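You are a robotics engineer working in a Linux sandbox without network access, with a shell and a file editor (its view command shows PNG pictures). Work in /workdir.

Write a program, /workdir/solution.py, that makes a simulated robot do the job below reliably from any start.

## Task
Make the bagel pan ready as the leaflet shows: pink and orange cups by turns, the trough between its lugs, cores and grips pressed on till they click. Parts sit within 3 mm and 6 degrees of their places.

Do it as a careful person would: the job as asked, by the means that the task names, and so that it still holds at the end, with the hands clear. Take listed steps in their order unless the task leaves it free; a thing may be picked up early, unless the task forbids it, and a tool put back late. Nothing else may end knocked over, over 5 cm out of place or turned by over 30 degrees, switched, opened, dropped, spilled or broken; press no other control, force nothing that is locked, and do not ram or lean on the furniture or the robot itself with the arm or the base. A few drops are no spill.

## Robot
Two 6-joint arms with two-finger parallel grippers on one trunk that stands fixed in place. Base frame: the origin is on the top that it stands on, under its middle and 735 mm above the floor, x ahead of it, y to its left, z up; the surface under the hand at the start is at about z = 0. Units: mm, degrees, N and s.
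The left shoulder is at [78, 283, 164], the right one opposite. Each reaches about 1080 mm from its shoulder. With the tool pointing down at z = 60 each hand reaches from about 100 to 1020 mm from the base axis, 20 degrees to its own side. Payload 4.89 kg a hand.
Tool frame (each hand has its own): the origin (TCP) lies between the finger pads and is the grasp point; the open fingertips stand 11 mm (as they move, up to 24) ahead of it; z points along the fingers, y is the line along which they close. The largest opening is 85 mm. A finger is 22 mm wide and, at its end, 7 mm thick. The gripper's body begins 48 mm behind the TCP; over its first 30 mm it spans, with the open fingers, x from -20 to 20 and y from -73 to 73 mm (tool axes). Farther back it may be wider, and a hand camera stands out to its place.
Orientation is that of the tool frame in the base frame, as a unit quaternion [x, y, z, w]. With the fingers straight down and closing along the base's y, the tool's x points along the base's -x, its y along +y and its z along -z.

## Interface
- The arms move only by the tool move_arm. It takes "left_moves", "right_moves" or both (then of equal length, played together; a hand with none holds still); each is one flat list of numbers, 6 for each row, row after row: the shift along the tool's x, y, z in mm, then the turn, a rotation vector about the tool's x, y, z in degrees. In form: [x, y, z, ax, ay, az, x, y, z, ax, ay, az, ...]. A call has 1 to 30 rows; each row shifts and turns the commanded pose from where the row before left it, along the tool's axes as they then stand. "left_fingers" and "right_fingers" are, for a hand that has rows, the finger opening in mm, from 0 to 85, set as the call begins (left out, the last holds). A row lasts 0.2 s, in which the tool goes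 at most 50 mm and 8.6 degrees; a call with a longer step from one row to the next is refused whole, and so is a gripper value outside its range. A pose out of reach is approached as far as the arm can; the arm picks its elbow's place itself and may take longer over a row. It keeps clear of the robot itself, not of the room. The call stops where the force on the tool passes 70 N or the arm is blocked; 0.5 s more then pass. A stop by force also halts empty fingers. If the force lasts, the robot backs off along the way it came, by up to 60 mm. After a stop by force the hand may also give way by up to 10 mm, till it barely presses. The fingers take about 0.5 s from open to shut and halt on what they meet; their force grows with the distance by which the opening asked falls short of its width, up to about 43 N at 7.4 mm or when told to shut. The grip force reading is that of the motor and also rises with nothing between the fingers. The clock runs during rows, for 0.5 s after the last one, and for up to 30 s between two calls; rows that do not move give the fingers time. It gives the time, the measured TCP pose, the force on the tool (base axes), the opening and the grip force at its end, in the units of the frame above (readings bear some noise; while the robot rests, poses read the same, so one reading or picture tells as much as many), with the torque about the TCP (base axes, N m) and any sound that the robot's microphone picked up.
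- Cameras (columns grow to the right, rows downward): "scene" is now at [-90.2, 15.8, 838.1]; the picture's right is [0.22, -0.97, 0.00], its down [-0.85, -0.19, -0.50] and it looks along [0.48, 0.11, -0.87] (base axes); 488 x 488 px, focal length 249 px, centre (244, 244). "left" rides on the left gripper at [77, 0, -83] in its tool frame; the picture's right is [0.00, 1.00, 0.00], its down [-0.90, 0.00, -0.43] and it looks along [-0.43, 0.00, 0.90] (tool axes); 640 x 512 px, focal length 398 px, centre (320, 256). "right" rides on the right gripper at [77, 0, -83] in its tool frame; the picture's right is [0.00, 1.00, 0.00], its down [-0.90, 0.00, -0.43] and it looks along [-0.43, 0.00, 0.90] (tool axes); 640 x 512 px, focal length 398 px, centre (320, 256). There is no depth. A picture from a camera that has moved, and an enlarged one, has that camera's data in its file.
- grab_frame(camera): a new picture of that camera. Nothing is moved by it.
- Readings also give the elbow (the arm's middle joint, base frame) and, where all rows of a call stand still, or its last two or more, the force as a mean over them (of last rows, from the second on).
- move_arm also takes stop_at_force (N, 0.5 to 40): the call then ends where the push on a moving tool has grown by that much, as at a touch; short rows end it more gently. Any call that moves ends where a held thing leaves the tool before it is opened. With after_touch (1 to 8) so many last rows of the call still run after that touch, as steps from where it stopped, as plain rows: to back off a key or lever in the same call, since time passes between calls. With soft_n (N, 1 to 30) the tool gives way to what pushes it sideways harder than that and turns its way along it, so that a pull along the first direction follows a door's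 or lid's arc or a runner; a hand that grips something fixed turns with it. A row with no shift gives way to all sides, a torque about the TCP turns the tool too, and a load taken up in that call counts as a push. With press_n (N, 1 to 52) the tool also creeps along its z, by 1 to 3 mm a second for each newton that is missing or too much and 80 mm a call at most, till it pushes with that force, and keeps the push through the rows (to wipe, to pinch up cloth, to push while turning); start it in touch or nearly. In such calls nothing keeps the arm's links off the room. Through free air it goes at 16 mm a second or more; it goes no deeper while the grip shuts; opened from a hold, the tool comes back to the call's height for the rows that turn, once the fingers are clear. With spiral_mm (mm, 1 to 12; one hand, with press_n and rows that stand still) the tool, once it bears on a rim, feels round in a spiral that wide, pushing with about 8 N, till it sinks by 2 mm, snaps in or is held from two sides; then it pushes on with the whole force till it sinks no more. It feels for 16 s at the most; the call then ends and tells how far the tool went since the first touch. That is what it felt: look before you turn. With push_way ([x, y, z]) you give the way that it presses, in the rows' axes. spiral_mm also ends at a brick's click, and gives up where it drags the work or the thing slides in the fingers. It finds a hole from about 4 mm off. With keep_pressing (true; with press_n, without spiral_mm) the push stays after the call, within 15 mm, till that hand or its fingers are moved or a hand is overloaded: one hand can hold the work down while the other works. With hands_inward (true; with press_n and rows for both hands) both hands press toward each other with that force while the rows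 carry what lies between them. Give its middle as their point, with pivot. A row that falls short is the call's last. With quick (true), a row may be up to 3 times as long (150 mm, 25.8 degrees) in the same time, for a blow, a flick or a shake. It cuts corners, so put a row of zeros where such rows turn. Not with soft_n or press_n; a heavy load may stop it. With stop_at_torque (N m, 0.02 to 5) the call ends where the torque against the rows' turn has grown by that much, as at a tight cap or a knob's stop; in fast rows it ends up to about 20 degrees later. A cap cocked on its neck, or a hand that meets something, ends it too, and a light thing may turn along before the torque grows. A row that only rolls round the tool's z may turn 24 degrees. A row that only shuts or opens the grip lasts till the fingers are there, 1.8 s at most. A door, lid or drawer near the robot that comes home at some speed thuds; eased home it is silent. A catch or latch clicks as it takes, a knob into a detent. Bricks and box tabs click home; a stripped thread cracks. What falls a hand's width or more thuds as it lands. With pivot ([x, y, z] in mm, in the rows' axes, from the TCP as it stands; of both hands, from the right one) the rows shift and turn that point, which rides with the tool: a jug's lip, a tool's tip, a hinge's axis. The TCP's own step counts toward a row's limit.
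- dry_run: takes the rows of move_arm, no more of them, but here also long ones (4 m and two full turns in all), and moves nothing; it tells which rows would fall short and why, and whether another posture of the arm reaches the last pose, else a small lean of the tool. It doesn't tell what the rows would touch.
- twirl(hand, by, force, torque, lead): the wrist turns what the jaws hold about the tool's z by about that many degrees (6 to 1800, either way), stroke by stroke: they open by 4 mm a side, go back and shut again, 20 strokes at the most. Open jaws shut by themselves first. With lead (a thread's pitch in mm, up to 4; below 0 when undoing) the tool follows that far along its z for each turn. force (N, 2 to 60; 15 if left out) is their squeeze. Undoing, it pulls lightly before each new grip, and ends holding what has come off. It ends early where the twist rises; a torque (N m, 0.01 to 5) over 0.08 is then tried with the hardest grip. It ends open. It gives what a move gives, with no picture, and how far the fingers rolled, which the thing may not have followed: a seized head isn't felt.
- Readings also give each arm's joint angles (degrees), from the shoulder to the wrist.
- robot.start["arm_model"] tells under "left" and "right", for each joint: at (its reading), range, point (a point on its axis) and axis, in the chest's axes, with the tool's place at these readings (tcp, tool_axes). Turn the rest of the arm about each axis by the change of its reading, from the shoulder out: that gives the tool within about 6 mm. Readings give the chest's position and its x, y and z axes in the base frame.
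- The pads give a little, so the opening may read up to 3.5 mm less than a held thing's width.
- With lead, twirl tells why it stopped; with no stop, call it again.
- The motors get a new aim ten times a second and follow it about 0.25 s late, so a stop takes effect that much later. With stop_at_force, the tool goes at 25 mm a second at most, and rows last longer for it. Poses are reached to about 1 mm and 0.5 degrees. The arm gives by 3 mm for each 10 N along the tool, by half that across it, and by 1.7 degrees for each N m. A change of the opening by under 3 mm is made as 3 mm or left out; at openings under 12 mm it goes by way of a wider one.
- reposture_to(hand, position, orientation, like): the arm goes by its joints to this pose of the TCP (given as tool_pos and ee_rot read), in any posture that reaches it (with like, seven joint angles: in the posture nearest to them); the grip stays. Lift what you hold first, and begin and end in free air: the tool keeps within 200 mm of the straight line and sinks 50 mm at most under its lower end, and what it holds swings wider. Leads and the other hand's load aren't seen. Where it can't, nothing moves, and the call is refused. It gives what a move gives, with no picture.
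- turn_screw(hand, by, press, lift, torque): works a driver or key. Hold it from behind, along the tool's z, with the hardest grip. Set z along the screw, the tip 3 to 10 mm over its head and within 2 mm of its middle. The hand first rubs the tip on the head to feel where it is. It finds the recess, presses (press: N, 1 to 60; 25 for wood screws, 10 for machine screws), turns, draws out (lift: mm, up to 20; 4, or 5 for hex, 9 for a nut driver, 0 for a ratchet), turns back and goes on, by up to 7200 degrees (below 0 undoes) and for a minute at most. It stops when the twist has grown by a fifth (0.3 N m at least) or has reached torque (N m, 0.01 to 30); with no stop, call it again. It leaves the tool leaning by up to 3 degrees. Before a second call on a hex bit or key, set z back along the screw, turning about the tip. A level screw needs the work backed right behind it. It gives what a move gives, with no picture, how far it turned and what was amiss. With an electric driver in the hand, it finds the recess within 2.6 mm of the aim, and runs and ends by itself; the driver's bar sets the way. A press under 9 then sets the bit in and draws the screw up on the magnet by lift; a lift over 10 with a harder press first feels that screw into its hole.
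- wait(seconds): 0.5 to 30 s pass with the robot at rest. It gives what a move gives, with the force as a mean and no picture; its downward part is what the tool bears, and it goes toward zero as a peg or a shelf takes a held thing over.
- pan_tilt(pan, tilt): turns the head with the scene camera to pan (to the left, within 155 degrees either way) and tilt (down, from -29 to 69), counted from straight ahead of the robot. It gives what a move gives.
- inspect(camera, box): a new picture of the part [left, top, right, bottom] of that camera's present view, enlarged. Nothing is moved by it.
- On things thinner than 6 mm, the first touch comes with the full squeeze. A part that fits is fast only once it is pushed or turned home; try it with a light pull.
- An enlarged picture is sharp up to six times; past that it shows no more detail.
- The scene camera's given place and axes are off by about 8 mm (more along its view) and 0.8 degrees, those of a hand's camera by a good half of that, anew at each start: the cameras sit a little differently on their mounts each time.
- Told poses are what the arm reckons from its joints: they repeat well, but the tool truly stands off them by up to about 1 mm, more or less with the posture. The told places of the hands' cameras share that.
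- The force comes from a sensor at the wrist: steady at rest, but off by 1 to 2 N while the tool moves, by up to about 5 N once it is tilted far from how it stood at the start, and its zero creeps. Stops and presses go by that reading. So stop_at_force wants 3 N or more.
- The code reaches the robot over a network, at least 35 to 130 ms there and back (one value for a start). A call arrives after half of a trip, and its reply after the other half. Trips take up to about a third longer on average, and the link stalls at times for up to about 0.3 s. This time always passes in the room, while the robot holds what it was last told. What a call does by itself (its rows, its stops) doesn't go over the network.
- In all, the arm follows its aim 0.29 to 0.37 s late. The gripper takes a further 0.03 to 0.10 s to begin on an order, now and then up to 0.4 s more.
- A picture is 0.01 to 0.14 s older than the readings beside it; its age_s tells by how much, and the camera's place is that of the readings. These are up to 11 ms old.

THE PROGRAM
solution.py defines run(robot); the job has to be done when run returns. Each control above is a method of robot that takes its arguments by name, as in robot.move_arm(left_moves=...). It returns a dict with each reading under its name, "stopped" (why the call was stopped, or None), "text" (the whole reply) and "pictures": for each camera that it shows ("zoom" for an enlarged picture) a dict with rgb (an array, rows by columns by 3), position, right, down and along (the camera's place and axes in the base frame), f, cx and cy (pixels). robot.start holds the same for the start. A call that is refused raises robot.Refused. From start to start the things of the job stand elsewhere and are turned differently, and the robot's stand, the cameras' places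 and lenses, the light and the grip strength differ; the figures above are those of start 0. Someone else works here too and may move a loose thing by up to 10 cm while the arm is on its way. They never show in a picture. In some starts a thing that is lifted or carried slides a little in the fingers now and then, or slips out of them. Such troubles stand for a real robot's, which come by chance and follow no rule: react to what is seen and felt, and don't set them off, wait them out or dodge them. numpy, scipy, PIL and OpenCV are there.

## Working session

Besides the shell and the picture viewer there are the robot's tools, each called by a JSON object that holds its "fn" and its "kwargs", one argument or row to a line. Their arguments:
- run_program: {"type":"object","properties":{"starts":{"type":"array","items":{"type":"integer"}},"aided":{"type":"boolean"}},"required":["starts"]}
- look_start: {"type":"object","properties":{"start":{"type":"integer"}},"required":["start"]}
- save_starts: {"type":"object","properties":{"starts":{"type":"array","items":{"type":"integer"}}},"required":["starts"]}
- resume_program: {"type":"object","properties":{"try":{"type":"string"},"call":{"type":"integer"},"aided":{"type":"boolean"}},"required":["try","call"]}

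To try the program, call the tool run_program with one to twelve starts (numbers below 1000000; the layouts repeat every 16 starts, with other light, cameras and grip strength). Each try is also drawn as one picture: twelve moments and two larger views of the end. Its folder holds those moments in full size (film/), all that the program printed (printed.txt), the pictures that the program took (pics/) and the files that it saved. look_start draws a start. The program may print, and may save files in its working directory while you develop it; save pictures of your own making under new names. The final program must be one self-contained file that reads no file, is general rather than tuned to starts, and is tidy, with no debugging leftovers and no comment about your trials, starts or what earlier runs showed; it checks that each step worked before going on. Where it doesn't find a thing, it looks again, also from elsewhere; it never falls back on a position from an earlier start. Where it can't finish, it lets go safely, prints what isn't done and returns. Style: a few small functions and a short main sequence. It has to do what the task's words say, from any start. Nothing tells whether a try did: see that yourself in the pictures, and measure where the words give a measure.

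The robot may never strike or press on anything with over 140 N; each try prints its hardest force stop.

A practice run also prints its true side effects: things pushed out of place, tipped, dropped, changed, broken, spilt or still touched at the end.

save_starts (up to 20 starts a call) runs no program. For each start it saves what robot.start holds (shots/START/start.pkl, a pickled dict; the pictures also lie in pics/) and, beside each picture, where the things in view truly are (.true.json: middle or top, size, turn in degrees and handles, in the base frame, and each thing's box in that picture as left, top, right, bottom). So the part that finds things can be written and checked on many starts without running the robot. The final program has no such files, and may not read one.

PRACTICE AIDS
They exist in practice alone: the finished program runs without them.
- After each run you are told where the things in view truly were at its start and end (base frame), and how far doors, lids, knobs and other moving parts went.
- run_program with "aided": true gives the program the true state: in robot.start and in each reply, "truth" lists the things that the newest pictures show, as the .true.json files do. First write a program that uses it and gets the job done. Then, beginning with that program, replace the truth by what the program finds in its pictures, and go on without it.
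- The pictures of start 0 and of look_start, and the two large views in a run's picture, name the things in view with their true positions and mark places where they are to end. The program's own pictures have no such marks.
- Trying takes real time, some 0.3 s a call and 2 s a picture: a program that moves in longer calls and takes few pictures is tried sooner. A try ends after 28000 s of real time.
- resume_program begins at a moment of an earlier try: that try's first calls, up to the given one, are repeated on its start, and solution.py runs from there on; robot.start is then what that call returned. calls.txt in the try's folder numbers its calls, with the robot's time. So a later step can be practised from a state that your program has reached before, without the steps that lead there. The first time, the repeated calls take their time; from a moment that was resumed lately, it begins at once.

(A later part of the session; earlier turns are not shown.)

```bash
cd /workdir && cat src/d_arms.py src/e_job.py
```

```text
# ---------------------------------------------------------------- moving

STILL = [0.0] * 6


class Arms:
    """Moves the hands and keeps track of the poses that they were told."""

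    def __init__(self, robot, scene):
        self.robot, self.scene, self.reading = robot, scene, robot.start
        self.clicks, self.woods = 0, {}
        self.told = {hand: self.measured(hand) for hand in SIDE}
        self.mounts = {hand: told_mount(robot.start["pictures"][hand], self.told[hand][0]) for hand in SIDE}

    def measured(self, hand):
        return (np.array(self.reading[hand + "_tool_pos"], float),
                Rotation.from_quat(self.reading[hand + "_ee_rot"]).as_matrix())

    def pose(self, hand):
        position, tool = self.told[hand]
        yaw, pitch = np.degrees(np.arctan2([-tool[0, 1], tool[2, 0]], [tool[1, 1], -tool[2, 2]]))
        return unwound(hand, np.array([*position, yaw, pitch]))

    def opening(self, hand):
        return self.reading[hand + "_gripper_width"]

    def holds(self, hand):
        return self.opening(hand) > 8 and self.reading[hand + "_gripper_force"] > 1.5

    def rows(self, hand, poses):
        (position, tool), rows = self.told[hand], []
        for pose in poses:
            turn = Rotation.from_matrix(tool.T @ tool_axes(pose)).as_rotvec(degrees=True)
            rows.append([*map(float, (pose[:3] - position) @ tool), *map(float, turn)])
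            position, tool = pose[:3], tool_axes(pose)
        return rows

    def path(self, hand, waypoints, step, turn):
        corners = [self.pose(hand), *waypoints]
        return np.vstack([line(a, b, step, turn)[1:] for a, b in zip(corners, corners[1:])])

    def can_follow(self, hand, waypoints):
        """Asks the robot whether the arm gets through these waypoints."""
        path = next(p for p in (self.path(hand, waypoints, 50 * k, 15 * k) for k in (1, 1.5, 2, 3, 6)) if len(p) <= 30)
        try:
            return "fall short" not in self.robot.dry_run(**{hand + "_moves": sum(self.rows(hand, path), [])})["text"]
        except self.robot.Refused:
            return False

    def play(self, hand, rows, fingers=None, **options):
        if fingers is not None:
            options[hand + "_fingers"] = float(fingers)
        try:
            self.reading = self.robot.move_arm(**{hand + "_moves": sum(rows, [])}, **options)
        except self.robot.Refused as refusal:
            raise Trouble(f"a move was refused: {refusal}") from refusal
        heard = self.reading["text"].partition("heard")[2]
        self.clicks += ("snap" in heard or "click" in heard) - ("pop" in heard)
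        return self.reading["stopped"]

    def follow(self, hand, waypoints, fingers=None, step=40.0, **options):
        """Goes through the waypoints; tells why it stopped short, if it did."""
        path = self.path(hand, waypoints, step, 7.5)
        rows = self.rows(hand, path) + [STILL]
        for first in range(0, len(rows), 30):
            if self.play(hand, rows[first:first + 30], fingers, **options):
                self.told[hand] = self.measured(hand)
                return self.reading["stopped"]
        position, tool = self.measured(hand)
        miss = position - path[-1, :3]
        twist = Rotation.from_matrix(tool_axes(path[-1]).T @ tool).as_rotvec()
        trust = 1.0 if np.linalg.norm(miss) > 2 or np.linalg.norm(twist) > 0.02 else 0.3
        self.told[hand] = (path[-1, :3] + trust * miss,
                           tool_axes(path[-1]) @ Rotation.from_rotvec(trust * twist).as_matrix())
        return "the arm fell short" if np.linalg.norm(miss) > 8 else None

    def go(self, hand, waypoints, fingers=None, **options):
        """Goes through the waypoints; if the arm meets something, it backs off and shuns that pose."""
        path = np.vstack([self.pose(hand), self.path(hand, waypoints, 20, 7.5)])
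        stopped = self.follow(hand, waypoints, fingers, **options)
        if stopped and "left the tool" not in stopped:
            self.scene.blocked.append((hand, self.pose(hand)))
            self.follow(hand, path[np.argmin(length(path, self.pose(hand)))::-1][:5], step=20.0)
        if stopped:
            raise Trouble(stopped)

    def lower(self, hand, pose, force, step=3.0):
        """Feels its way to a pose; tells whether it met something first."""
        return bool(self.follow(hand, [pose], step=step, stop_at_force=force))

    def set_fingers(self, hand, opening):
        for _ in range(3):
            before = self.opening(hand)
            self.play(hand, [STILL] * 3, opening)
            if abs(self.opening(hand) - opening) < 1.5 or abs(self.opening(hand) - before) < 1:
                break

    def lift(self, hand, height):
        if height > self.pose(hand)[2]:
            self.follow(hand, [raised(self.pose(hand), height - self.pose(hand)[2])], step=20.0)

    def find_route(self, hand, goal, balls, then=()):
        """A clear way to the goal that the arm can follow, and on through the waypoints then; or None."""
        other = OTHER[hand]
        if length(self.pose(other), PARKED[other]) > 20:
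            self.go(other, self.first_route(other, PARKED[other], hand_balls(85)) or [PARKED[other]], 85)
        return self.first_route(hand, goal, balls, then)

    def first_route(self, hand, goal, balls, then=()):
        for _, route in zip(range(4), routes(self.scene, hand, self.pose(hand), goal, balls)):
            if self.can_follow(hand, [*route, *then]):
                return route
        return None

    def travel(self, hand, goals, grasp=None):
        """Takes the hand, open or with a grasp, to the first of these poses that it can; tells whether it did."""
        for goal in goals[:4]:
            route = self.find_route(hand, goal, grasp.balls() if grasp else hand_balls(85))
            if route:
                self.go(hand, route, None if grasp else 85)
                return True
        return False

    def look(self, hand, grasp=None):
        """A picture from a hand's camera, without the robot, the leaflet and what the hand holds."""
        shot = self.robot.grab_frame(camera=hand)["pictures"][hand]
        screens = [all_balls(h, self.pose(h), self.opening(h)) for h in (hand, OTHER[hand])]
        picture = Picture(shot, self.measured(hand)[0], self.mounts[hand], np.vstack([*screens, POLE]),
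                          self.woods.get(hand))
        self.woods.setdefault(hand, picture.wood)
        if self.scene.leaflet is not None:
            picture.screen(leaflet_face(self.scene.leaflet), 6)
        if grasp:
            picture.screen(grasp.outline(self.pose(hand)), 5)
        return picture


# ---------------------------------------------------------------- looking round

OVERVIEWS = ([340, 230, 400, 0, -10], [270, 210, 340, 0, 30], [360, 60, 420, 0, 10])  # of the left hand
LOOKOUTS = [(430, 400), (40, 230), (220, 250), (560, 250), (230, 520), (0, 110), (380, 130), (560, 520), (120, 60)]


def survey(arms):
    """Finds the leaflet and the pan roughly, from high above; returns each hand's pictures."""
    scene, overviews = arms.scene, {hand: [] for hand in SIDE}
    for views in (OVERVIEWS[:2], OVERVIEWS[2:]):
        for hand, side in SIDE.items():
            poses = np.array(views) * [1.0, side, 1, 1, 1]
            overviews[hand] += [arms.look(hand) for pose in poses if arms.travel(hand, [pose])]
        pictures = sum(overviews.values(), [])
        scene.leaflet = find_leaflet(pictures)
        if scene.leaflet is not None:
            for picture in pictures:
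                picture.screen(leaflet_face(scene.leaflet), 15)
            scene.pan = find_pan(pictures)
            if scene.pan is not None:
                return overviews
    raise Trouble("the leaflet and the pan were not found")


def calibrate_hand(arms, hand, overviews):
    """Measures the true mount of a hand's camera on the pan; returns the pictures that it takes for this."""
    scene = arms.scene
    for distance, earlier in ((270, overviews), (330, []), (300, [])):
        pictures = []
        for yaw, pitches in ((0, (25, 10, 0)), (-80, (10, 0, 25)), (80, (10, 0, 25)), (0, (-10, 0))):
            yaws = yaw + np.array([0, 15, -15, 30, -30])
            if arms.travel(hand, viewpoints(scene, hand, scene.pan[:3] + 24 * UP, distance, yaws, pitches)):
                pictures.append(arms.look(hand))
        pan = find_pan(earlier + pictures) if len(earlier + pictures) > 3 else None
        if pan is not None:
            mount, pan, agreement = calibrate(earlier + pictures, arms.mounts[hand], pan)
            scene.move_pan(pan)
            if agreement > 0.65:
                arms.mounts[hand] = mount
                for picture in overviews:
                    picture.remount(mount)
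                return pictures
    raise Trouble(f"the {hand} camera could not be calibrated on the pan")


def start_up(arms):
    """Parks the hands, calibrates their cameras and notes where things are."""
    scene = arms.scene
    for hand in SIDE:
        arms.lift(hand, 390)
    for hand in SIDE:
        arms.go(hand, [raised(PARKED[hand], 90), PARKED[hand]])
    overviews = survey(arms)
    close_ups = [picture for hand in SIDE for picture in calibrate_hand(arms, hand, overviews[hand])]
    pictures = sum(overviews.values(), [])
    leaflet = find_leaflet(pictures)
    scene.leaflet = scene.leaflet if leaflet is None else leaflet
    for picture in pictures + close_ups:
        track_things(scene, picture)


def observe(arms, hand, grasp=None):
    """Brings the loose things up to date with a new picture, and returns those that it shows."""
    return track_things(arms.scene, arms.look(hand, grasp))


def look_at(arms, point, distance, yaw):
    """Observes a point on the table with the nearer hand, if that can get there, and returns the picture."""
    hand = "left" if point[1] > 0 else "right"
    if not arms.travel(hand, viewpoints(arms.scene, hand, np.array([*point[:2], 0.0]), distance, yaw + YAWS)):
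        return None
    picture = arms.look(hand)
    track_things(arms.scene, picture)
    return picture


def look_for(arms, kind, yaw=0.0):
    """Looks over the table, part by part, while things of a kind are lacking or only such as could not be picked."""
    scene = arms.scene
    first = 1 if sum(thing.pose[1] for thing in scene.loose(kind)) > 0 else -1
    for x, y in [(x, y * side) for side in (first, -first) for x, y in LOOKOUTS]:
        if scene.lacks(kind) or min(map(scene.failures, scene.loose(kind)), default=0) > 1:
            look_at(arms, (x, y), 340, yaw - 90 * np.sign(y) * (x < 150))


def look_for_lost(arms, kind, yaw):
    """Looks round the place where a thing went missing, then closer; returns the thing if it lies askew."""
    scene, thing = arms.scene, None
    for distance in (340, 250):
        if not (scene.lacks(kind) and kind in scene.last_seen):
            return None
        picture = look_at(arms, scene.last_seen[kind], distance, yaw)
        thing = picture and stray(picture, scene, kind)
        if thing:
            scene.last_seen[kind] = thing.pose
    return thing if scene.lacks(kind) else None


# ---------------------------------------------------------------- picking and placing

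MOST_STEPS, MOST_TROUBLES = 150, 11  # in all, and troubles in a row
# Where a thing is tried on its seat, across and along the pan; the pan is measured anew before each round.
NUDGES = ([(0, 0), (0, 1.3), (0, -1.3)], [(0, 0), (1.2, 0), (-1.2, 0), (0, 2.6), (0, -2.6)],
          [(1, 1.3), (-1, 1.3), (-1, -1.3), (1, -1.3)])


def approach(arms, moves):
    """Takes a hand above the thing of the first of these transfers that the arm can make, and returns that one."""
    for _, move in zip(range(16), (move for move in moves if not move.grasp.refused)):
        grasp = move.grasp
        opening = wide(grasp.thing, grasp.width)
        route = arms.find_route(grasp.hand, grasp.above, hand_balls(85, opening), [grasp.pose])
        grasp.refused = not route
        onward = route and next(routes(arms.scene, grasp.hand, grasp.above, move.hover, grasp.balls()), None)
        if onward and arms.can_follow(grasp.hand, [*route, *onward, move.release]):
            arms.go(grasp.hand, route, opening)
            return move
    return None


def set_out(arms, kind):
    """Chooses the next transfer of a thing of this kind, and takes a hand above that thing."""
    scene, seat = arms.scene, arms.scene.next_seat(kind)
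    things = sorted(scene.loose(kind), key=lambda t: (not scene.over_pan(t.pose), scene.failures(t), t.pose[4],
                                                      -np.hypot(t.pose[0] - 60, abs(t.pose[1]) - 420)))
    for plan in (sure_transfers, shifts, direct_transfers, making_room):
        for thing in things:
            if move := approach(arms, plan(scene, thing, seat)):
                return move
    for thing in things:
        scene.forget(thing)
    raise Trouble(f"no {kind.name} is where a hand can take it")


def aim(arms, grasp):
    """Looks at a thing from above it and returns the grasp that suits it as it lies now."""
    scene, thing, before = arms.scene, grasp.thing, grasp.thing.pose
    if thing not in observe(arms, grasp.hand):
        if thing in scene.things:
            scene.failed.append(grasp.pose)
        scene.forget(thing)
        raise Trouble(f"the {thing.kind.name} is not where it was")
    change = thing.pose - before
    change[3] = wrap(change[3], 360 if before[4] else 180) * (before[4] == 90 or not thing.kind.round)
    thing.pose = before + change
    pose = grasp.pose + change
    pose[:3] = thing.pose[:3] - tool_axes(pose) @ ((before[:3] - grasp.pose[:3]) @ tool_axes(grasp.pose))
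    if length(thing.pose, before) > 25 or np.isinf(landing_costs(
            scene, grasp.hand, pose[None], (wide(thing, grasp.width), grasp.width), CARRY, scene.low_blocks([thing]))):
        raise Trouble(f"the {thing.kind.name} has to be taken another way")
    return replace(grasp, pose=pose)


def pick(arms, grasp):
    """Takes a thing and lifts it; returns the grasp as the hand came to stand."""
    hand, kind = grasp.hand, grasp.thing.kind
    arms.go(hand, [grasp.above])
    arms.lower(hand, grasp.pose, 7, 5)
    if arms.pose(hand)[2] < grasp.pose[2] + 2:
        arms.set_fingers(hand, 0)
    if not (arms.holds(hand) and -5 - kind.gives < arms.opening(hand) - grasp.width < 3):
        arms.scene.failed.append(grasp.pose)
        let_go(arms, grasp, grasp.above[2])
        observe(arms, hand)
        raise Trouble(f"the fingers did not get hold of the {kind.name}")
    arms.scene.forget(grasp.thing)
    miss = (arms.measured(hand)[0] - grasp.pose[:3]) @ tool_axes(grasp.pose)
    grasp = replace(grasp, pose=grasp.pose + [*tool_axes(grasp.pose) @ (miss * [1, 0, 1]), 0, 0])
    if cramped(grasp.thing):
        arms.follow(hand, [grasp.pose + [*axes(grasp.pose * [1, 1, 1, 1, 0]) @ [25, 0, 5], 0, 0]], step=8.0)
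    arms.lift(hand, grasp.above[2])
    return grasp


def let_go(arms, grasp, height):
    arms.set_fingers(grasp.hand, loosened(grasp.width))
    arms.lift(grasp.hand, height)
    arms.set_fingers(grasp.hand, 85)


def carry(arms, move):
    """Takes a held thing above its target."""
    if not (move and arms.holds(move.grasp.hand) and arms.travel(move.grasp.hand, [move.hover], move.grasp)):
        raise Trouble("a part could not be carried to its place")


def line_up(arms, move):
    """Carries a thing over its seat and measures the pan there; returns the transfer that then fits."""
    scene, grasp, seat = arms.scene, move.grasp, move.seat
    hand, kind = grasp.hand, grasp.thing.kind
    for _ in range(4):
        carry(arms, move)
        seen = track_pan(scene, arms.look(hand, grasp))
        if not seen:
            view_pan(arms, hand, grasp)
        target = scene.seat_pose(kind, seat)
        target[3] = move.target[3] + wrap(target[3] - move.target[3], 180) * (not kind.round)
        release = release_poses(grasp, target, [target[3]])[0]
        if length(release, move.release) < (12 if seen else 3):
            move = replace(move, release=release, target=target)
            if not seen:
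                carry(arms, move)
            return move
        move = onto_seat(scene, grasp, seat)
    raise Trouble(f"the {kind.name} could not be lined up with its seat")


def view_pan(arms, hand, grasp=None):
    """Finds the pan afresh from high above it, and returns that picture."""
    scene = arms.scene
    for distance, yaw in ((290, 0), (380, 60), (380, -60)):
        if arms.travel(hand, viewpoints(scene, hand, scene.pan[:3], distance, yaw + YAWS), grasp):
            picture = arms.look(hand, grasp)
            if refind_pan(scene, picture):
                return picture
    raise Trouble("the pan was not found again")


def insert(arms, move, nudge):
    """Lowers a thing into its seat and presses it home if it has to click; tells whether it went in.

    A cup is only set on the tip of its pin: its hole lets it slide down once the fingers stop squeezing it."""
    hand, kind, clicks = move.grasp.hand, move.grasp.thing.kind, arms.clicks
    release = move.release + [*axes(move.target) @ [*nudge, 0], 0, 0]
    arms.lift(hand, release[2] + kind.entry + 5)
    met = arms.holds(hand) and (arms.lower(hand, raised(release, kind.entry + 5), 7, 5)
                                or arms.lower(hand, raised(release, -5), kind.push, 1.5))
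    if not (met and arms.holds(hand)) or arms.pose(hand)[2] > release[2] + kind.entry + 2.5:
        raise Trouble(f"the {kind.name} has slid in the fingers, or something is in its way")
    if arms.pose(hand)[2] > release[2] + kind.caught:
        return False
    return not kind.clicks or press_home(arms, hand, clicks)


def press_home(arms, hand, clicks):
    """Presses a held thing down till more than so many catches hold; tells whether they do."""
    for force in (22, 32):
        if arms.clicks <= clicks:
            arms.lower(hand, raised(arms.pose(hand), -force / 2), force, 1.5)
    return arms.clicks > clicks


def leave(arms, move):
    """Lets go of a fitted thing, and presses it home again if its catch pops open; tells whether all catches hold."""
    hand, clicks, low = move.grasp.hand, arms.clicks, arms.pose(move.grasp.hand)
    let_go(arms, move.grasp, move.hover[2])
    for _ in range(3):
        if arms.clicks < clicks:
            arms.set_fingers(hand, loosened(move.grasp.width))
            arms.lower(hand, low, 7, 5)
            arms.set_fingers(hand, 0)
            press_home(arms, hand, clicks - 1)
            let_go(arms, move.grasp, move.hover[2])
    return arms.clicks >= clicks


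def put_on_seat(arms, move):
    """Fits a held thing, lets it go and checks that it has clicked or is seen on its seat."""
    scene, hand, kind = arms.scene, move.grasp.hand, move.grasp.thing.kind
    for nudges in NUDGES:
        move = line_up(arms, move)
        if any(insert(arms, move, nudge) for nudge in nudges):
            break
        arms.lift(hand, move.hover[2])
    else:
        raise Trouble(f"the {kind.name} does not go onto its seat")
    fast = leave(arms, move)
    thing, picture = Thing(kind, move.target, move.seat), arms.look(hand)
    scene.things.append(thing)
    track_pan(scene, picture)
    if not (fast if kind.clicks else is_seated(picture, thing)):
        scene.forget(thing)
        raise Trouble(f"the {kind.name} is not on its seat")
    track_things(scene, picture)


def put_on_table(arms, move):
    carry(arms, move)
    hand = move.grasp.hand
    observe(arms, hand, move.grasp)
    if not transfer(arms.scene, move.grasp, move.target, [move.target[3]]):
        raise Trouble("a place on the table is no longer free")
    arms.lower(hand, raised(move.release, -6), 4)
    let_go(arms, move.grasp, move.hover[2])
    thing = Thing(move.grasp.thing.kind, move.target)
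    arms.scene.things.append(thing)
    if thing not in observe(arms, hand):
        arms.scene.forget(thing)


def put_aside(arms, grasp):
    """Puts a thing that is still held back on the table as it lay; failing that, on whatever is under it."""
    scene, hand, thing = arms.scene, grasp.hand, grasp.thing
    arms.lift(hand, grasp.above[2])
    for spot in free_spots(scene, hand, thing):
        with suppress(Trouble):
            if arms.holds(hand):
                return put_on_table(arms, onto_table(scene, grasp, spot, thing.pose[4]))
    if arms.holds(hand):
        arms.lower(hand, raised(arms.pose(hand), grasp.pose[2] - arms.pose(hand)[2]), 4)
    scene.last_seen[thing.kind] = arms.pose(hand)
    let_go(arms, grasp, grasp.above[2])
    observe(arms, hand)


def bring_one(arms, kind, yaw):
    """Brings a thing of this kind onto a seat, or a step nearer to that; tells whether it is on its seat."""
    scene, askew = arms.scene, look_for_lost(arms, kind, yaw)
    if askew and scene.failures(askew) < 4 and (move := approach(arms, clearings(scene, askew))):
        grasp = move.grasp
    else:
        look_for(arms, kind, yaw)
        move = set_out(arms, kind)
        grasp = aim(arms, move.grasp)
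    grasp = pick(arms, grasp)
    move = replace(move, grasp=grasp, release=release_poses(grasp, move.target, [move.target[3]])[0])
    try:
        (put_on_seat if move.seat else put_on_table)(arms, move)
    except Trouble:
        put_aside(arms, grasp)
        raise
    return bool(move.seat)


def review(arms):
    """Looks at the pan as a whole and strikes off the things that no click holds if they are not on their seats."""
    scene = arms.scene
    picture = view_pan(arms, min(SIDE, key=lambda hand: length(arms.pose(hand), scene.pan)))
    fast = [t.seat[:2] for t in scene.things if t.seat and t.kind.clicks]
    for thing in [t for t in scene.things if t.seat and t.seat[:2] not in fast and not is_seated(picture, t)]:
        scene.forget(thing)
    track_things(scene, picture)


def next_kind(scene):
    return next(filter(scene.open_seats, KINDS), None)


def fit_all(arms):
    """Fits the things in the leaflet's order, with a review after each step of it and after each trouble."""
    scene, troubles, doubt = arms.scene, 0, False
    for _ in range(MOST_STEPS):
        kind = next_kind(scene)
        try:
            if doubt:
                review(arms)
                doubt = False
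            elif kind:
                if bring_one(arms, kind, 60.0 * troubles):
                    troubles, doubt = 0, not scene.open_seats(kind)
            else:
                return
        except Trouble:
            troubles, doubt = troubles + 1, not doubt
            if troubles > MOST_TROUBLES:
                raise
    raise Trouble("the job takes too many steps")


def run(robot):
    scene = Scene()
    arms = Arms(robot, scene)
    try:
        start_up(arms)
        for kind in KINDS:
            look_for(arms, kind)
        fit_all(arms)
    except Trouble as trouble:
        left = [f"{len(scene.open_seats(kind))} x {kind.name}" for kind in KINDS if scene.open_seats(kind)]
        print(f"Stopped: {trouble}. Not fitted: {', '.join(left) or 'nothing, but the last check is missing'}.")
    for hand in SIDE:
        with suppress(Trouble):
            arms.travel(hand, [PARKED[hand]])
```

```bash
cd /workdir && cat src/c_vision.py
```

```text
# ---------------------------------------------------------------- seeing

TRUNK = (lathe((48, 0), (48, 42)), np.vstack([ring(86, 26, 3, z) for z in (85, 110)]),
         *(lathe((75, 0), (75, 12), (60, 90)) + [*foot[:2], 0] for foot in FEET))


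def camera_axes(shot):
    return np.array([shot["right"], shot["down"], shot["along"]], float).T


def told_mount(shot, tool_position):
    """A camera's place on its hand as the robot tells it: a shift from the TCP and a turn, in its own axes."""
    return np.array([*((shot["position"] - tool_position) @ camera_axes(shot)), 0, 0, 0])


def values_at(image, pixels, beyond):
    size = np.array(image.shape[::-1])
    columns, rows = np.moveaxis(np.clip(np.round(pixels), 0, size - 1).astype(int), -1, 0)
    return np.where(((pixels > 0) & (pixels < size - 1)).all(-1), image[rows, columns], beyond)


class Picture:
    """What a hand's camera saw, with the hue of each pixel. The colour that the wood has for this camera is either
    given roughly or taken from the table just before the robot."""

    def __init__(self, shot, tool_position, mount, screens, wood=None):
        self.shot, self.tool_position, self.screens = shot, tool_position, screens
        self.centre = np.array([shot["cx"], shot["cy"]]) - 0.5
        self.remount(mount)
        rgb = shot["rgb"].astype(np.float32)
        smooth = np.log(cv2.GaussianBlur(rgb, (0, 0), 1.0) + 4)
        chroma = smooth[..., ::2] - smooth[..., 1:2]
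        screened = self.behind(screens)
        if wood is None:
            strip = self.silhouette(ring(125, 550, 5, 0) + [245, 0, 0])
            wood = np.percentile(chroma[strip & ~screened], [60, 40], 0).diagonal()
        wooden = (abs(chroma - wood - [0.01, -0.08]) < [0.13, 0.2]).all(-1) & ~screened
        self.wood = wood = np.median(chroma[wooden], 0) if wooden.mean() > 0.01 else wood
        self.hues = np.argmin([((chroma - np.float32(wood) - hue) ** 2).sum(-1) for hue in HUES], 0).astype(np.uint8)
        self.hues[screened] = SCREENED
        self.paleness = (chroma - np.float32(wood)) @ np.float32([-1, 1])
        self.brightness = smooth[..., 1] - np.median(smooth[wooden if wooden.any() else ~screened, 1])
        for points in TRUNK:
            self.screen(points, 4)
        self.paper = self.votes(np.isin(self.hues, [CREAM, GREY]) & (self.brightness > 0.15))
        self.rgb = rgb * np.exp(np.insert([0.16, -0.26] - wood, 1, 0)).astype(np.float32)

    def remount(self, mount):
        self.eye = self.tool_position + camera_axes(self.shot) @ mount[:3]
        self.turn = camera_axes(self.shot) @ Rotation.from_rotvec(mount[3:], degrees=True).as_matrix()

    def project(self, points):
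        seen = (points - self.eye) @ self.turn
        return self.centre + self.shot["f"] * seen[..., :2] / np.maximum(seen[..., 2:], 1)

    def rays(self, pixels):
        slopes = (pixels - self.centre) / self.shot["f"]
        rays = np.concatenate([slopes, np.ones_like(slopes[..., :1])], -1) @ self.turn.T
        return rays / np.linalg.norm(rays, axis=-1, keepdims=True)

    def on_level(self, pixels, z):
        rays = self.rays(pixels)
        return self.eye + rays * (z - self.eye[2]) / np.minimum(rays[..., 2:], -0.01)

    def scale(self, point):
        """Pixels to a millimetre at this point."""
        return self.shot["f"] / max((point[:3] - self.eye) @ self.turn[:, 2], 1)

    def behind(self, balls):
        """The pixels that these balls cover."""
        rows, columns = self.shot["rgb"].shape[:2]
        rays = self.rays(np.stack(np.meshgrid(np.arange(1.5, columns, 4), np.arange(1.5, rows, 4)), -1))
        centres, radii = balls[:, :3] - self.eye, 1.1 * balls[:, 3] + 1
        distances = np.linalg.norm(centres, axis=1)
        apart = distances > radii + 25
        covered = (rays @ centres[apart].T > np.sqrt(distances[apart] ** 2 - radii[apart] ** 2)).any(-1)
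        return cv2.resize(covered.astype(np.uint8), (columns, rows), interpolation=cv2.INTER_NEAREST) > 0

    def silhouette(self, points, margin=0.0):
        """The pixels within so many mm of the hull of these points."""
        mask = np.zeros(self.shot["rgb"].shape[:2], np.uint8)
        ahead = points[(points - self.eye) @ self.turn[:, 2] > 15]
        if len(ahead):
            hull = cv2.convexHull(np.round(self.project(ahead)).astype(np.int32))
            cv2.fillConvexPoly(mask, hull, 1)
            cv2.polylines(mask, [hull], True, 1, int(np.clip(2 * margin * self.scale(ahead.mean(0)), 1, 60)))
        return mask > 0

    def screen(self, points, margin):
        """Leaves what these points enclose out of all further looking."""
        self.hues[self.silhouette(points, margin)] = SCREENED

    def votes(self, mask):
        """1 on this mask, -1 on the bare table and 0 elsewhere."""
        return np.float32(mask) - (self.hues == WOOD)

    def hues_at(self, pixels):
        return values_at(self.hues, pixels, SCREENED)

    def colours_at(self, pixels):
        return cv2.remap(self.rgb, pixels.astype(np.float32), None, cv2.INTER_LINEAR, borderMode=cv2.BORDER_REPLICATE)


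class Edges:
    """The edges that a picture shows within reach (in mm) of the outline of some points."""

    def __init__(self, picture, hue, points, reach):
        self.picture = picture
        pixels = picture.project(points)
        starts = cv2.convexHull(pixels.astype(np.float32), returnPoints=False).ravel()
        ends = np.roll(starts, -1)
        sides = pixels[ends] - pixels[starts]
        lengths = np.linalg.norm(sides, axis=1) + 1e-9
        marks = np.append(0, np.cumsum(np.minimum(lengths, 800)))
        along = np.interp(np.arange(0.5, marks[-1], np.clip(marks[-1] / 80, 2, 7)), marks, np.arange(len(marks)))
        side, unit = along.astype(int), np.eye(len(points))
        blend = unit[starts[side]] * (1 - along % 1)[:, None] + unit[ends[side]] * (along % 1)[:, None]
        normals, places = (sides[:, ::-1] * [1, -1] / lengths[:, None])[side], picture.project(blend @ points)
        reach = np.clip(reach * picture.scale(points.mean(0)), 2, 40)
        steps = np.arange(-reach - 2, reach + 2.1, 0.5)
        lines = places[:, None] + steps[:, None] * normals[:, None]
        colours, hues = picture.colours_at(lines), picture.hues_at(lines)
        fall = -2 * gaussian_filter1d(colours @ CONTRASTS[hue], 2, order=1, mode="nearest")
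        fall /= colours.mean((1, 2))[:, None] + 10
        peaks = fall * (fall > np.roll(fall, 1, 1)) * (fall > np.roll(fall, -1, 1))
        best = 4 + np.argmax((peaks * (1 - 0.5 * (steps / reach) ** 2))[:, 4:-4], 1)
        before, peak, after = (fall[np.arange(len(best)), best + k] for k in (-1, 0, 1))
        offsets = steps[best] + 0.25 * (after - before) / (abs(2 * peak - before - after) + 1e-9)
        self.open = (hues <= (GREY if hue == GREY else TEAL)).all(1) & (picture.rays(places)[:, 2] < -0.45)
        found = self.open & (peak > np.maximum(0.015, np.maximum(before, after)))
        self.blend, self.normals = blend[found], normals[found]
        self.places = places[found] + offsets[found, None] * self.normals

    def misses(self, points):
        return ((self.picture.project(self.blend @ points) - self.places) * self.normals).sum(1)


def fit(pictures, hue, shape, spread, reaches, swell=0.8):
    """The change, of about this spread, that lays the outline of shape(change) on the pictures' edges, which blur
    may have swollen a little; then how much of the outline is in view, and how much of that lies on an edge."""
    spread = np.append(spread, swell)
    change, unit = np.zeros(len(spread)), np.eye(len(spread))
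    for reach in reaches:
        edges = [Edges(picture, hue, shape(change), reach) for picture in pictures]

        def misses(tried):
            points = shape(tried)
            return np.concatenate([e.misses(points) + tried[-1] for e in edges])
        now, step = misses(change), np.zeros(len(spread))
        slopes = np.column_stack([100 * (misses(change + 0.01 * row) - now) for row in unit])
        for width in (8, 4, 2, 1.4, 1, 0.7, 0.7):
            weighted = slopes.T / (1 + ((now + slopes @ step) / width) ** 2)
            step = -np.linalg.solve(weighted @ slopes + unit / spread ** 2, weighted @ now + change / spread ** 2)
        change = change + step
        change[-1] = np.clip(change[-1], -1.3, 1.6)
    in_view = np.concatenate([e.open for e in edges])
    on_edges = np.exp(-0.5 * misses(change) ** 2).sum() / max(in_view.sum(), 1)
    return change[:-1], in_view.mean(), on_edges


def slid(pose, change):
    """A pose after a shift over the table and a turn."""
    return pose + np.array([change[0], change[1], 0, change[2], 0])


def search(pictures, votes, inside, outside, grid):
    """The level pose in a grid of x, y and yaw that best has the points inside on votes of 1, and those outside on
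    votes of -1."""
    best, points = None, np.vstack([inside, outside])
    weights = np.repeat([1, -1], [len(inside), len(outside)]) / len(points)
    for _ in range(5):
        poses = np.insert(np.stack(np.meshgrid(*grid), -1).reshape(-1, 3), [2, 3], 0, 1)
        scores = np.zeros(len(poses))
        for part in np.array_split(np.arange(len(poses)), len(poses) // 3000 + 1):
            spots = points @ axes(poses[part]).transpose(0, 2, 1) + poses[part, None, :3]
            scores[part] = sum(values_at(vote, p.project(spots), 0) @ weights for p, vote in zip(pictures, votes))
        best = poses[scores.argmax()]
        grid = [value + np.linspace(-2, 2, 9) * (steps[1] - steps[0]) for value, steps in zip(best[[0, 1, 3]], grid)]
    return best, scores.max()


def leaflet_face(pose):
    """Points on the printed face of the leaflet."""
    depth, width, height, lean = LEAFLET
    return placed([[lean * z - depth, y, z] for z in np.linspace(0, height, 21)
                   for y in np.linspace(-width, width, 29)], pose)


def find_leaflet(pictures):
    depth, width, _, lean = LEAFLET
    gaps = np.array([3, 9, 18, 35])
    across = np.concatenate([gaps - width, np.linspace(-140, 140, 5), width - gaps])
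    face = [[lean * z - depth, y, z] for z in (4, 10, 18, 35) for y in across]
    table = [[-depth - gap, y, 0] for gap in gaps[:3] for y in across[2:-2]]
    table += [[x - depth, side * (width + gap), 0] for x in (4, 10, 18) for gap in gaps for side in (1, -1)]
    pose, score = search(pictures, [picture.paper for picture in pictures], face, table,
                         [np.arange(380.0, 800, 14), np.arange(-350.0, 350, 20), np.arange(-24.0, 25, 4)])
    return pose if score > 0.5 else None


def find_pan(pictures):
    inside = np.vstack([ring(95, 136, 60, 8, 3), ring(97, 138, 18, 8, 2), ring(100, 141, 45, 8, 2)])
    outside = np.vstack([ring(114, 155, 70, 8, 3), ring(112, 153, 25, 8, 2), ring(108, 149, 50, 8, 2)])
    pose, score = search(pictures, [p.votes(np.isin(p.hues, [GREY, ROSE, RUST])) for p in pictures], inside, outside,
                         [np.arange(110.0, 640, 16), np.arange(-400.0, 400, 16), np.arange(-90.0, 90, 7.5)])
    return pose if score > 0.3 else None


def fit_pan(picture, pose, spread, reaches):
    change, in_view, on_edges = fit([picture], GREY, lambda c: placed(PAN_OUTLINE, slid(pose, c)),
                                    spread * np.array([1, 1, 0.4]), reaches, 0.01)
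    return slid(pose, change), in_view, on_edges


def calibrate(pictures, mount, pan):
    """A camera's true mount and the pan's pose, from several views of the pan, and how well these agree."""
    def shape(change):
        for picture in pictures:
            picture.remount(mount + change[3:9])
        return placed(PAN_OUTLINE, raised(slid(pan, change), change[9]))
    change, _, on_edges = fit(pictures, GREY, shape, (5, 5, 1, 2, 2, 6, 0.4, 0.4, 0.4, 0.2), (14, 9, 5, 2, 2), 0.01)
    return mount + change[3:9], slid(pan, change), on_edges


def guesses(picture, scene, kind, evidence, blob):
    """Rough poses of a thing that would cover much of a blob and little else, the likeliest first."""
    left, top, width, height = cv2.boundingRect(blob.astype(np.uint8))
    middle = np.array([left + width / 2, top + height / 2])
    ground = PAN_FLOOR * scene.over_pan(picture.on_level(middle, 15))
    zoom = min(1, 0.8 / picture.scale(picture.on_level(middle, 15)))
    margin = int(max(kind.half) * picture.scale(picture.on_level(middle, 15))) + 2
    window = np.pad(evidence, margin)[top:top + height + 2 * margin, left:left + width + 2 * margin]
    window = cv2.resize(window, None, fx=zoom, fy=zoom, interpolation=cv2.INTER_AREA)
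    found = []
    for pitch in kind.pitches:
        z = ground + kind.half[0 if pitch == 90 else 2]
        for yaw in [0] if kind.round and pitch != 90 else np.arange(-90, 90, 10):
            pose = np.array([*picture.on_level(middle, z), yaw, pitch])
            corners = zoom * (picture.project(placed(kind.outline, pose)) - middle)
            anchor = np.ceil(abs(corners).max(0)).astype(int)
            kernel = np.zeros(2 * anchor[::-1] + 1, np.float32)
            cv2.fillConvexPoly(kernel, cv2.convexHull(np.round(16 * (corners + anchor)).astype(np.int32)), 1, shift=4)
            _, score, _, place = cv2.minMaxLoc(cv2.filter2D(window, -1, kernel, borderType=cv2.BORDER_CONSTANT))
            pose[:3] = picture.on_level((np.array(place) + 0.5) / zoom - 0.5 + [left - margin, top - margin], z)
            found.append((score, pose))
    found.sort(key=lambda guess: -guess[0])
    best = [next(pose for _, pose in found if pose[4] == pitch) for pitch in kind.pitches]
    return best + [pose + [0, 0, 0, 180, 0] for pose in best if pose[4] == 90]


def slot_evidence(picture, pose):
    """Above 0 if a grip at this pose shows its dark slot, below 0 if it should but does not."""
    facing = -axes(pose)[:, 2] @ (picture.eye - pose[:3]) / np.linalg.norm(picture.eye - pose[:3])
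    lines = placed([[[x, y, -13] for y in np.linspace(-20, 20, 9)] for x in np.linspace(-5, 5, 21)], pose)
    across = np.median(picture.colours_at(picture.project(lines))[..., 1], 1)
    darkest = 4 + np.argmin(across[4:-4])
    depth = min(across[:darkest].max(), across[darkest:].max()) / (across[darkest] + 1)
    return np.clip(4 * (depth - 1.2), -1, 1) * np.clip(facing - 0.15, 0, 0.3)


def share(picture, kind, pose, hues):
    """How much of a thing's silhouette has one of these hues."""
    points = placed(kind.outline, pose)
    return np.isin(picture.hues_at(picture.project((points + np.roll(points, 7, 0) + pose[:3]) / 3)), hues).mean()


def refine(picture, kind, pose, least_in_view=0.55):
    """The pose nearby at which a resting thing fits the picture best, and how well, from 0 to 1."""
    hue = SHINY if kind is TROUGH and pose[2] > kind.half[2] + 2 else kind.hue
    change, in_view, on_edges = fit([picture], hue, lambda c: placed(kind.outline, slid(pose, c)),
                                    (8, 8, 15), (6, 3, 1.5))
    pose = slid(pose, change)
    hues = picture.hues[picture.silhouette(placed(kind.outline, pose))]
    own = np.isin(hues, [kind.hue, CREAM] if kind is TROUGH else kind.hue).sum() / max((hues != SCREENED).sum(), 1)
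    return pose, (in_view > least_in_view) * on_edges * min(1.0, own / 0.6)


def evidence_of(picture, scene, kind):
    """Above 0 where the picture may show a loose thing of this kind, below 0 where it shows the table."""
    evidence = picture.votes(picture.hues == kind.hue)
    if kind is TROUGH:
        evidence[picture.hues == CREAM] = 0.5
        evidence[picture.silhouette(placed(ring(104, 148, 18, 10), scene.pan), 3)] = 0
        floor = picture.silhouette(placed(ring(94, 135, 18, 10), scene.pan)) & (picture.hues != SCREENED)
        shine = floor & (picture.brightness > np.median(picture.brightness[floor] if floor.any() else 0) + 0.5)
        evidence[cv2.morphologyEx(np.uint8(shine), cv2.MORPH_CLOSE, np.ones((25, 25))) > 0] = 1
    if kind is CORE:
        paleness = cv2.GaussianBlur(picture.paleness * (picture.hues <= CREAM), (0, 0), 1.5)
        glare = cv2.morphologyEx(paleness, cv2.MORPH_TOPHAT, np.ones((91, 91))) < 0.1
        evidence[(evidence > 0) & glare] = -1
    for thing in scene.things:
        if thing.seat and thing.kind is kind or thing.kind is TROUGH and kind is CORE:
            evidence[picture.silhouette(placed(thing.kind.outline, thing.pose), 3)] = 0
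    return evidence


def best_fit(picture, scene, kind, evidence, blob):
    """The pose that explains a blob best and how well it fits; in doubt, the pose in which it was last seen."""
    known = [t.pose for t in scene.loose(kind) if (blob & picture.silhouette(placed(kind.outline, t.pose))).any()]
    rough = guesses(picture, scene, kind, evidence * (blob | (evidence < 0)), blob)
    fits = ([(*refine(picture, kind, pose), 0.06) for pose in known]
            + [(*refine(picture, kind, pose, 0.8), -2e-4 * pose[4]) for pose in rough])
    return max(fits, key=lambda f: f[1] + f[2] + (slot_evidence(picture, f[0]) if kind is GRIP and f[1] else 0))[:2]


def patches(picture, kind, evidence):
    """Blobs of evidence that are fit in size and place, each with the area in pixels that one thing has there."""
    count, blobs, stats, middles = cv2.connectedComponentsWithStats(
        cv2.morphologyEx(np.uint8(evidence > 0), cv2.MORPH_OPEN, np.ones((4, 4))))
    for number in range(1, count):
        spot = picture.on_level(middles[number], 15)
        usual = 4 * kind.half[0] * kind.half[1] * picture.scale(spot) ** 2
        if 0.4 * usual < stats[number, 4] < 10 * usual and -90 < spot[0] < 750 and abs(spot[1]) < 650:
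            yield blobs == number, usual


def sightings(picture, scene, kind):
    """Poses of the loose things of a kind that a picture shows."""
    evidence, found = evidence_of(picture, scene, kind), []
    for blob, usual in patches(picture, kind, evidence):
        while blob.sum() > 0.4 * usual:
            pose, quality = best_fit(picture, scene, kind, evidence, blob)
            covered = picture.silhouette(placed(kind.outline, pose), 2)
            if quality < 0.3 or (blob & covered).sum() < 0.3 * usual:
                break
            blob &= ~covered
            if quality > 0.6:
                found.append(pose)
    for thing in scene.loose(kind):  # glare may swallow a thing's patch and still leave its edges
        explained = any(np.linalg.norm(pose[:2] - thing.pose[:2]) < 2 * kind.half[0] for pose in found)
        if not explained and share(picture, kind, thing.pose, [kind.hue]) > 0.6:
            pose, quality = refine(picture, kind, thing.pose)
            found += [pose] if quality > 0.7 else []
    return found


def stray(picture, scene, kind):
    """A thing that lies askew: the patch of its colour nearest to where it went missing that nothing else explains."""
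    evidence, poses = evidence_of(picture, scene, kind), []
    for thing in scene.loose(kind):
        evidence[picture.silhouette(placed(kind.outline, thing.pose), 4)] = 0
    for blob, _ in patches(picture, kind, evidence):
        pose, _ = best_fit(picture, scene, kind, evidence, blob)
        poses.append(np.array([*picture.on_level(np.argwhere(blob).mean(0)[::-1], pose[2] + 3), *pose[3:]]))
    pose = min(poses, key=lambda p: np.linalg.norm(p[:2] - scene.last_seen[kind][:2]), default=None)
    return None if pose is None else Thing(kind, pose)


def track_things(scene, picture):
    """Brings the loose things up to date with a picture, and returns those that it shows."""
    seen = []
    for kind in filter(scene.open_seats, KINDS):
        unseen = scene.loose(kind)
        for pose in sightings(picture, scene, kind):
            thing = min(unseen, key=lambda t: np.linalg.norm(t.pose[:2] - pose[:2]), default=None)
            if thing and np.linalg.norm(thing.pose[:2] - pose[:2]) < 1.7 * kind.half[0]:
                unseen.remove(thing)
            else:
                thing = Thing(kind, pose)
                scene.things.append(thing)
            detail = min(picture.scale(pose), 2)
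            if detail > 0.85 * thing.detail:
                thing.pose, thing.detail = pose, detail
            seen.append(thing)
        for thing in unseen:
            if share(picture, kind, thing.pose, [WOOD]) > 0.7:
                scene.forget(thing)
    return seen


def track_pan(scene, picture):
    """Tells whether a picture from close above shows the pan about where it was, and follows it if it shows much."""
    pose, in_view, on_edges = fit_pan(picture, scene.pan, 0.2, (5, 2, 1.5))
    seen = in_view > 0.04 and on_edges > (0.62 if in_view > 0.2 else 0.45) and length(pose, scene.pan) < 5
    if seen and in_view > 0.2:
        scene.move_pan(pose)
    return seen


def refind_pan(scene, picture):
    """Searches a picture for the pan; tells whether it shows enough of it to be sure."""
    fits = [fit_pan(picture, rough, 5, (14, 9, 5, 2, 1.5))
            for rough in (scene.pan, find_pan([picture])) if rough is not None]
    pose, in_view, on_edges = max(fits, key=lambda f: f[2])
    sure = in_view > 0.5 and on_edges > 0.65
    if sure:
        scene.move_pan(pose)
    return sure


def is_seated(picture, thing):
    """Whether a picture shows a thing on its seat; it is given the benefit of the doubt if it is hidden."""
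    pose, quality = refine(picture, thing.kind, thing.pose, 0)
    return (quality > 0.5 and np.linalg.norm(pose[:2] - thing.pose[:2]) < 3
            or share(picture, thing.kind, thing.pose, [SCREENED]) > 0.5)
```

```bash
cd /workdir && cat dev/t37.py && python3 dev/t37.py runs/039_start164 leaflet; head -c 1500 runs/039_start164/log.txt; cat dev/proxy.py
```

```text
exec(open('/workdir/dev/lib.py').read())
last={}
for f in pics_of(sys.argv[1]):
    d=pickle.load(open(f,'rb'))
    for t in d['truth'] or []:
        if t['name'] in sys.argv[2:]:
            c=(tuple(t['centre']),t['yaw'],t.get('tilt'))
            if all(np.linalg.norm(np.subtract(c[0],k))>2 for k in last): print(f[-8:-4],t['name'],c); last[c[0]]=1
1 t1.5 left n4 {} [545.5, 306.9, 390.0] F [0.1, 0.0, -0.6] w 85.2 0.1
2 t3.0 right n4 {} [549.1, -116.0, 390.4] F [-0.2, -0.3, -0.9] w 85.2 0.1
3 t5.5 left n9 {} [369.8, 370.3, 300.0] F [0.1, -0.2, 0.1] w 85.2 0.1
4 t8.7 right n12 {} [370.0, -370.0, 299.9] F [0.3, -0.3, 0.1] w 85.2 0.0
6 t10.7 left n6 {'left_fingers': 85.0} [339.5, 229.6, 399.9] F [-0.1, -0.5, -0.6] w 85.2 0.1
7 look left [339.85 229.88 399.97  -0.03  -9.93] orange ring cup [341.0, 288.0, 12.0] yaw -83.0 tilt 0 rel [ 64.37  58.34 382.53]
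9 t13.2 left n7 {'left_fingers': 85.0} [269.7, 211.1, 340.2] F [1.0, 1.2, 0.9] w 85.2 0.1
10 look left [269.91 210.33 340.06   0.05  29.94] pink ring cup [249.0, 292.0, 12.0] yaw -89.0 tilt 0 rel [-145.2    82.06  294.74]
12 t15.6 left n6 {'left_fingers': 85.0} [370.1, 369.7, 300.2] F [0.1, -0.4, 0.0] w 85.2 0.1
14 t17.6 right n6 {'right_fingers': 85.0} [339.8, -230.4, 400.0] F [0.6, -1.2, -0.6] w 85.2 0.1
15 look right [ 339.94 -230.12  400.     -0.07  -10.03] centre core [284.0, -212.0, 17.0] yaw -116.0 tilt 0 rel [122.16  18.04 367.28]
17 t20.1 right n7 {'right_fingers': 85.0} [269.7, -210.6, 340.1] F [-0.2, 1.1, -0.3] w 85.2 0.0
18 look right [ 269.91 -210.18  340.03   -0.05   30.04] centre core [284.0, -212.0, 17.0] yaw -116.0 tilt 0 rel [-174.55   -2.44  272.26]
20 t23.2 right n6 {'right_fingers': 85.0} [370.4, -370.4, 299.8] F [-0.1, -0.5, -0.2] w 85.2 0.2
22 t26.0 left n10 {'left_fingers': 85.0} [391.4, 63.0, 182.7] F [0.6, 1.4, 0.3] w 85.2 0.1
23 look left [391.3   6
import pickle as _pk, time as _time
from PIL import Image as _Im
np.set_printoptions(suppress=True, precision=2, linewidth=200)
_LOG = open('log.txt', 'w')
def log(*a): print(*a, file=_LOG, flush=True)
class _Proxy:
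    def __init__(s, robot): s._r = robot; s.start = robot.start; s.Refused = robot.Refused; s.n = 0; s.truth = robot.start.get('truth'); s.last = robot.start
    def __getattr__(s, name):
        f = getattr(s._r, name)
        def call(**kw):
            s.n += 1
            try: r = f(**kw)
            except Exception as e: log(s.n, name, 'EXC', e); raise
            if r.get('truth') is not None and r.get('pictures'): s.truth = r['truth']
            if name == 'dry_run':
                if 'every row' not in r['text']: log(s.n, 'dry', r['text'][:260].replace('\n', ' | '))
            elif name == 'move_arm':
                s.last = r
                h = 'left' if 'left_moves' in kw else 'right'
                ex = [l[:150] for l in r['text'].split('\n') if l and not l.startswith(('left_', 'right_', 'chest', 'head', 'time_s', 'left joints', 'right joints', 'truth'))]
                log(s.n, f"t{r['time_s']} {h} n{len(kw[h + '_moves']) // 6}", {k: v for k, v in kw.items() if 'moves' not in k}, r[h + '_tool_pos'], 'F', r[h + '_contact_force'], 'w', r[h + '_gripper_width'], r[h + '_gripper_force'], *ex)
            return r
        return call
_look = Arms.look
def _look2(self, hand, grasp=None):
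    p = _look(self, hand, grasp); r = self.robot
    _Im.fromarray(p.shot['rgb']).save(f'p{r.n:03d}.png')
    _pk.dump(dict(shot={k: v for k, v in p.shot.items() if k != 'rgb'}, hand=hand, measured=self.measured(hand), mount=self.mounts[hand], screens=p.screens, truth=r.truth,
                  poses={h: self.pose(h) for h in SIDE}, opening=self.opening(hand), pan=self.scene.pan, leaflet=self.scene.leaflet,
                  things=[(t.kind.name, t.pose, t.seat) for t in self.scene.things]), open(f'p{r.n:03d}.pkl', 'wb'))
    t = min(r.truth, key=lambda t: np.linalg.norm(np.array(t['centre']) - self.measured(hand)[0])) if r.truth else None
    log(r.n, 'look', hand, self.pose(hand), *([t['name'], t['centre'], 'yaw', t['yaw'], 'tilt', t.get('tilt'), 'rel', (np.array(t['centre']) - self.measured(hand)[0]) @ self.measured(hand)[1]] if t else []))
    return p
Arms.look = _look2
_approach = approach
def approach(arms, moves):
    move = _approach(arms, moves)
    if move: log('MOVE', move.grasp.thing.kind.name, move.grasp.hand, move.grasp.thing.pose, move.grasp.pose, '->', move.target, move.release, move.seat, round(move.cost))
    return move
_insert = insert
def insert(arms, move, nudge):
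    r = _insert(arms, move, nudge); log('insert', move.grasp.thing.kind.name, nudge, arms.pose(move.grasp.hand) - move.release, r); return r
def _tinit(self, *a): Exception.__init__(self, *a); log('TROUBLE', *a)
Trouble.__init__ = _tinit
_refind = refind_pan
def refind_pan(scene, picture):
    r = _refind(scene, picture); log('refind', scene.pan, r); return r
_seated = is_seated
def is_seated(picture, thing):
    pose, quality = refine(picture, thing.kind, thing.pose, 0)
    log('seated', thing.kind.name, pose - thing.pose, round(quality, 2), round(share(picture, thing.kind, thing.pose, [SCREENED]), 2))
    return _seated(picture, thing)
_fit_all = fit_all
def fit_all(arms):
    log('THINGS', [(t.kind.name, t.pose) for t in arms.scene.things]); _fit_all(arms)
_run = run
def run(robot):
    t = _time.time(); _run(_Proxy(robot)); log('real', round(_time.time() - t), 'cpu', round(_time.process_time()))
```

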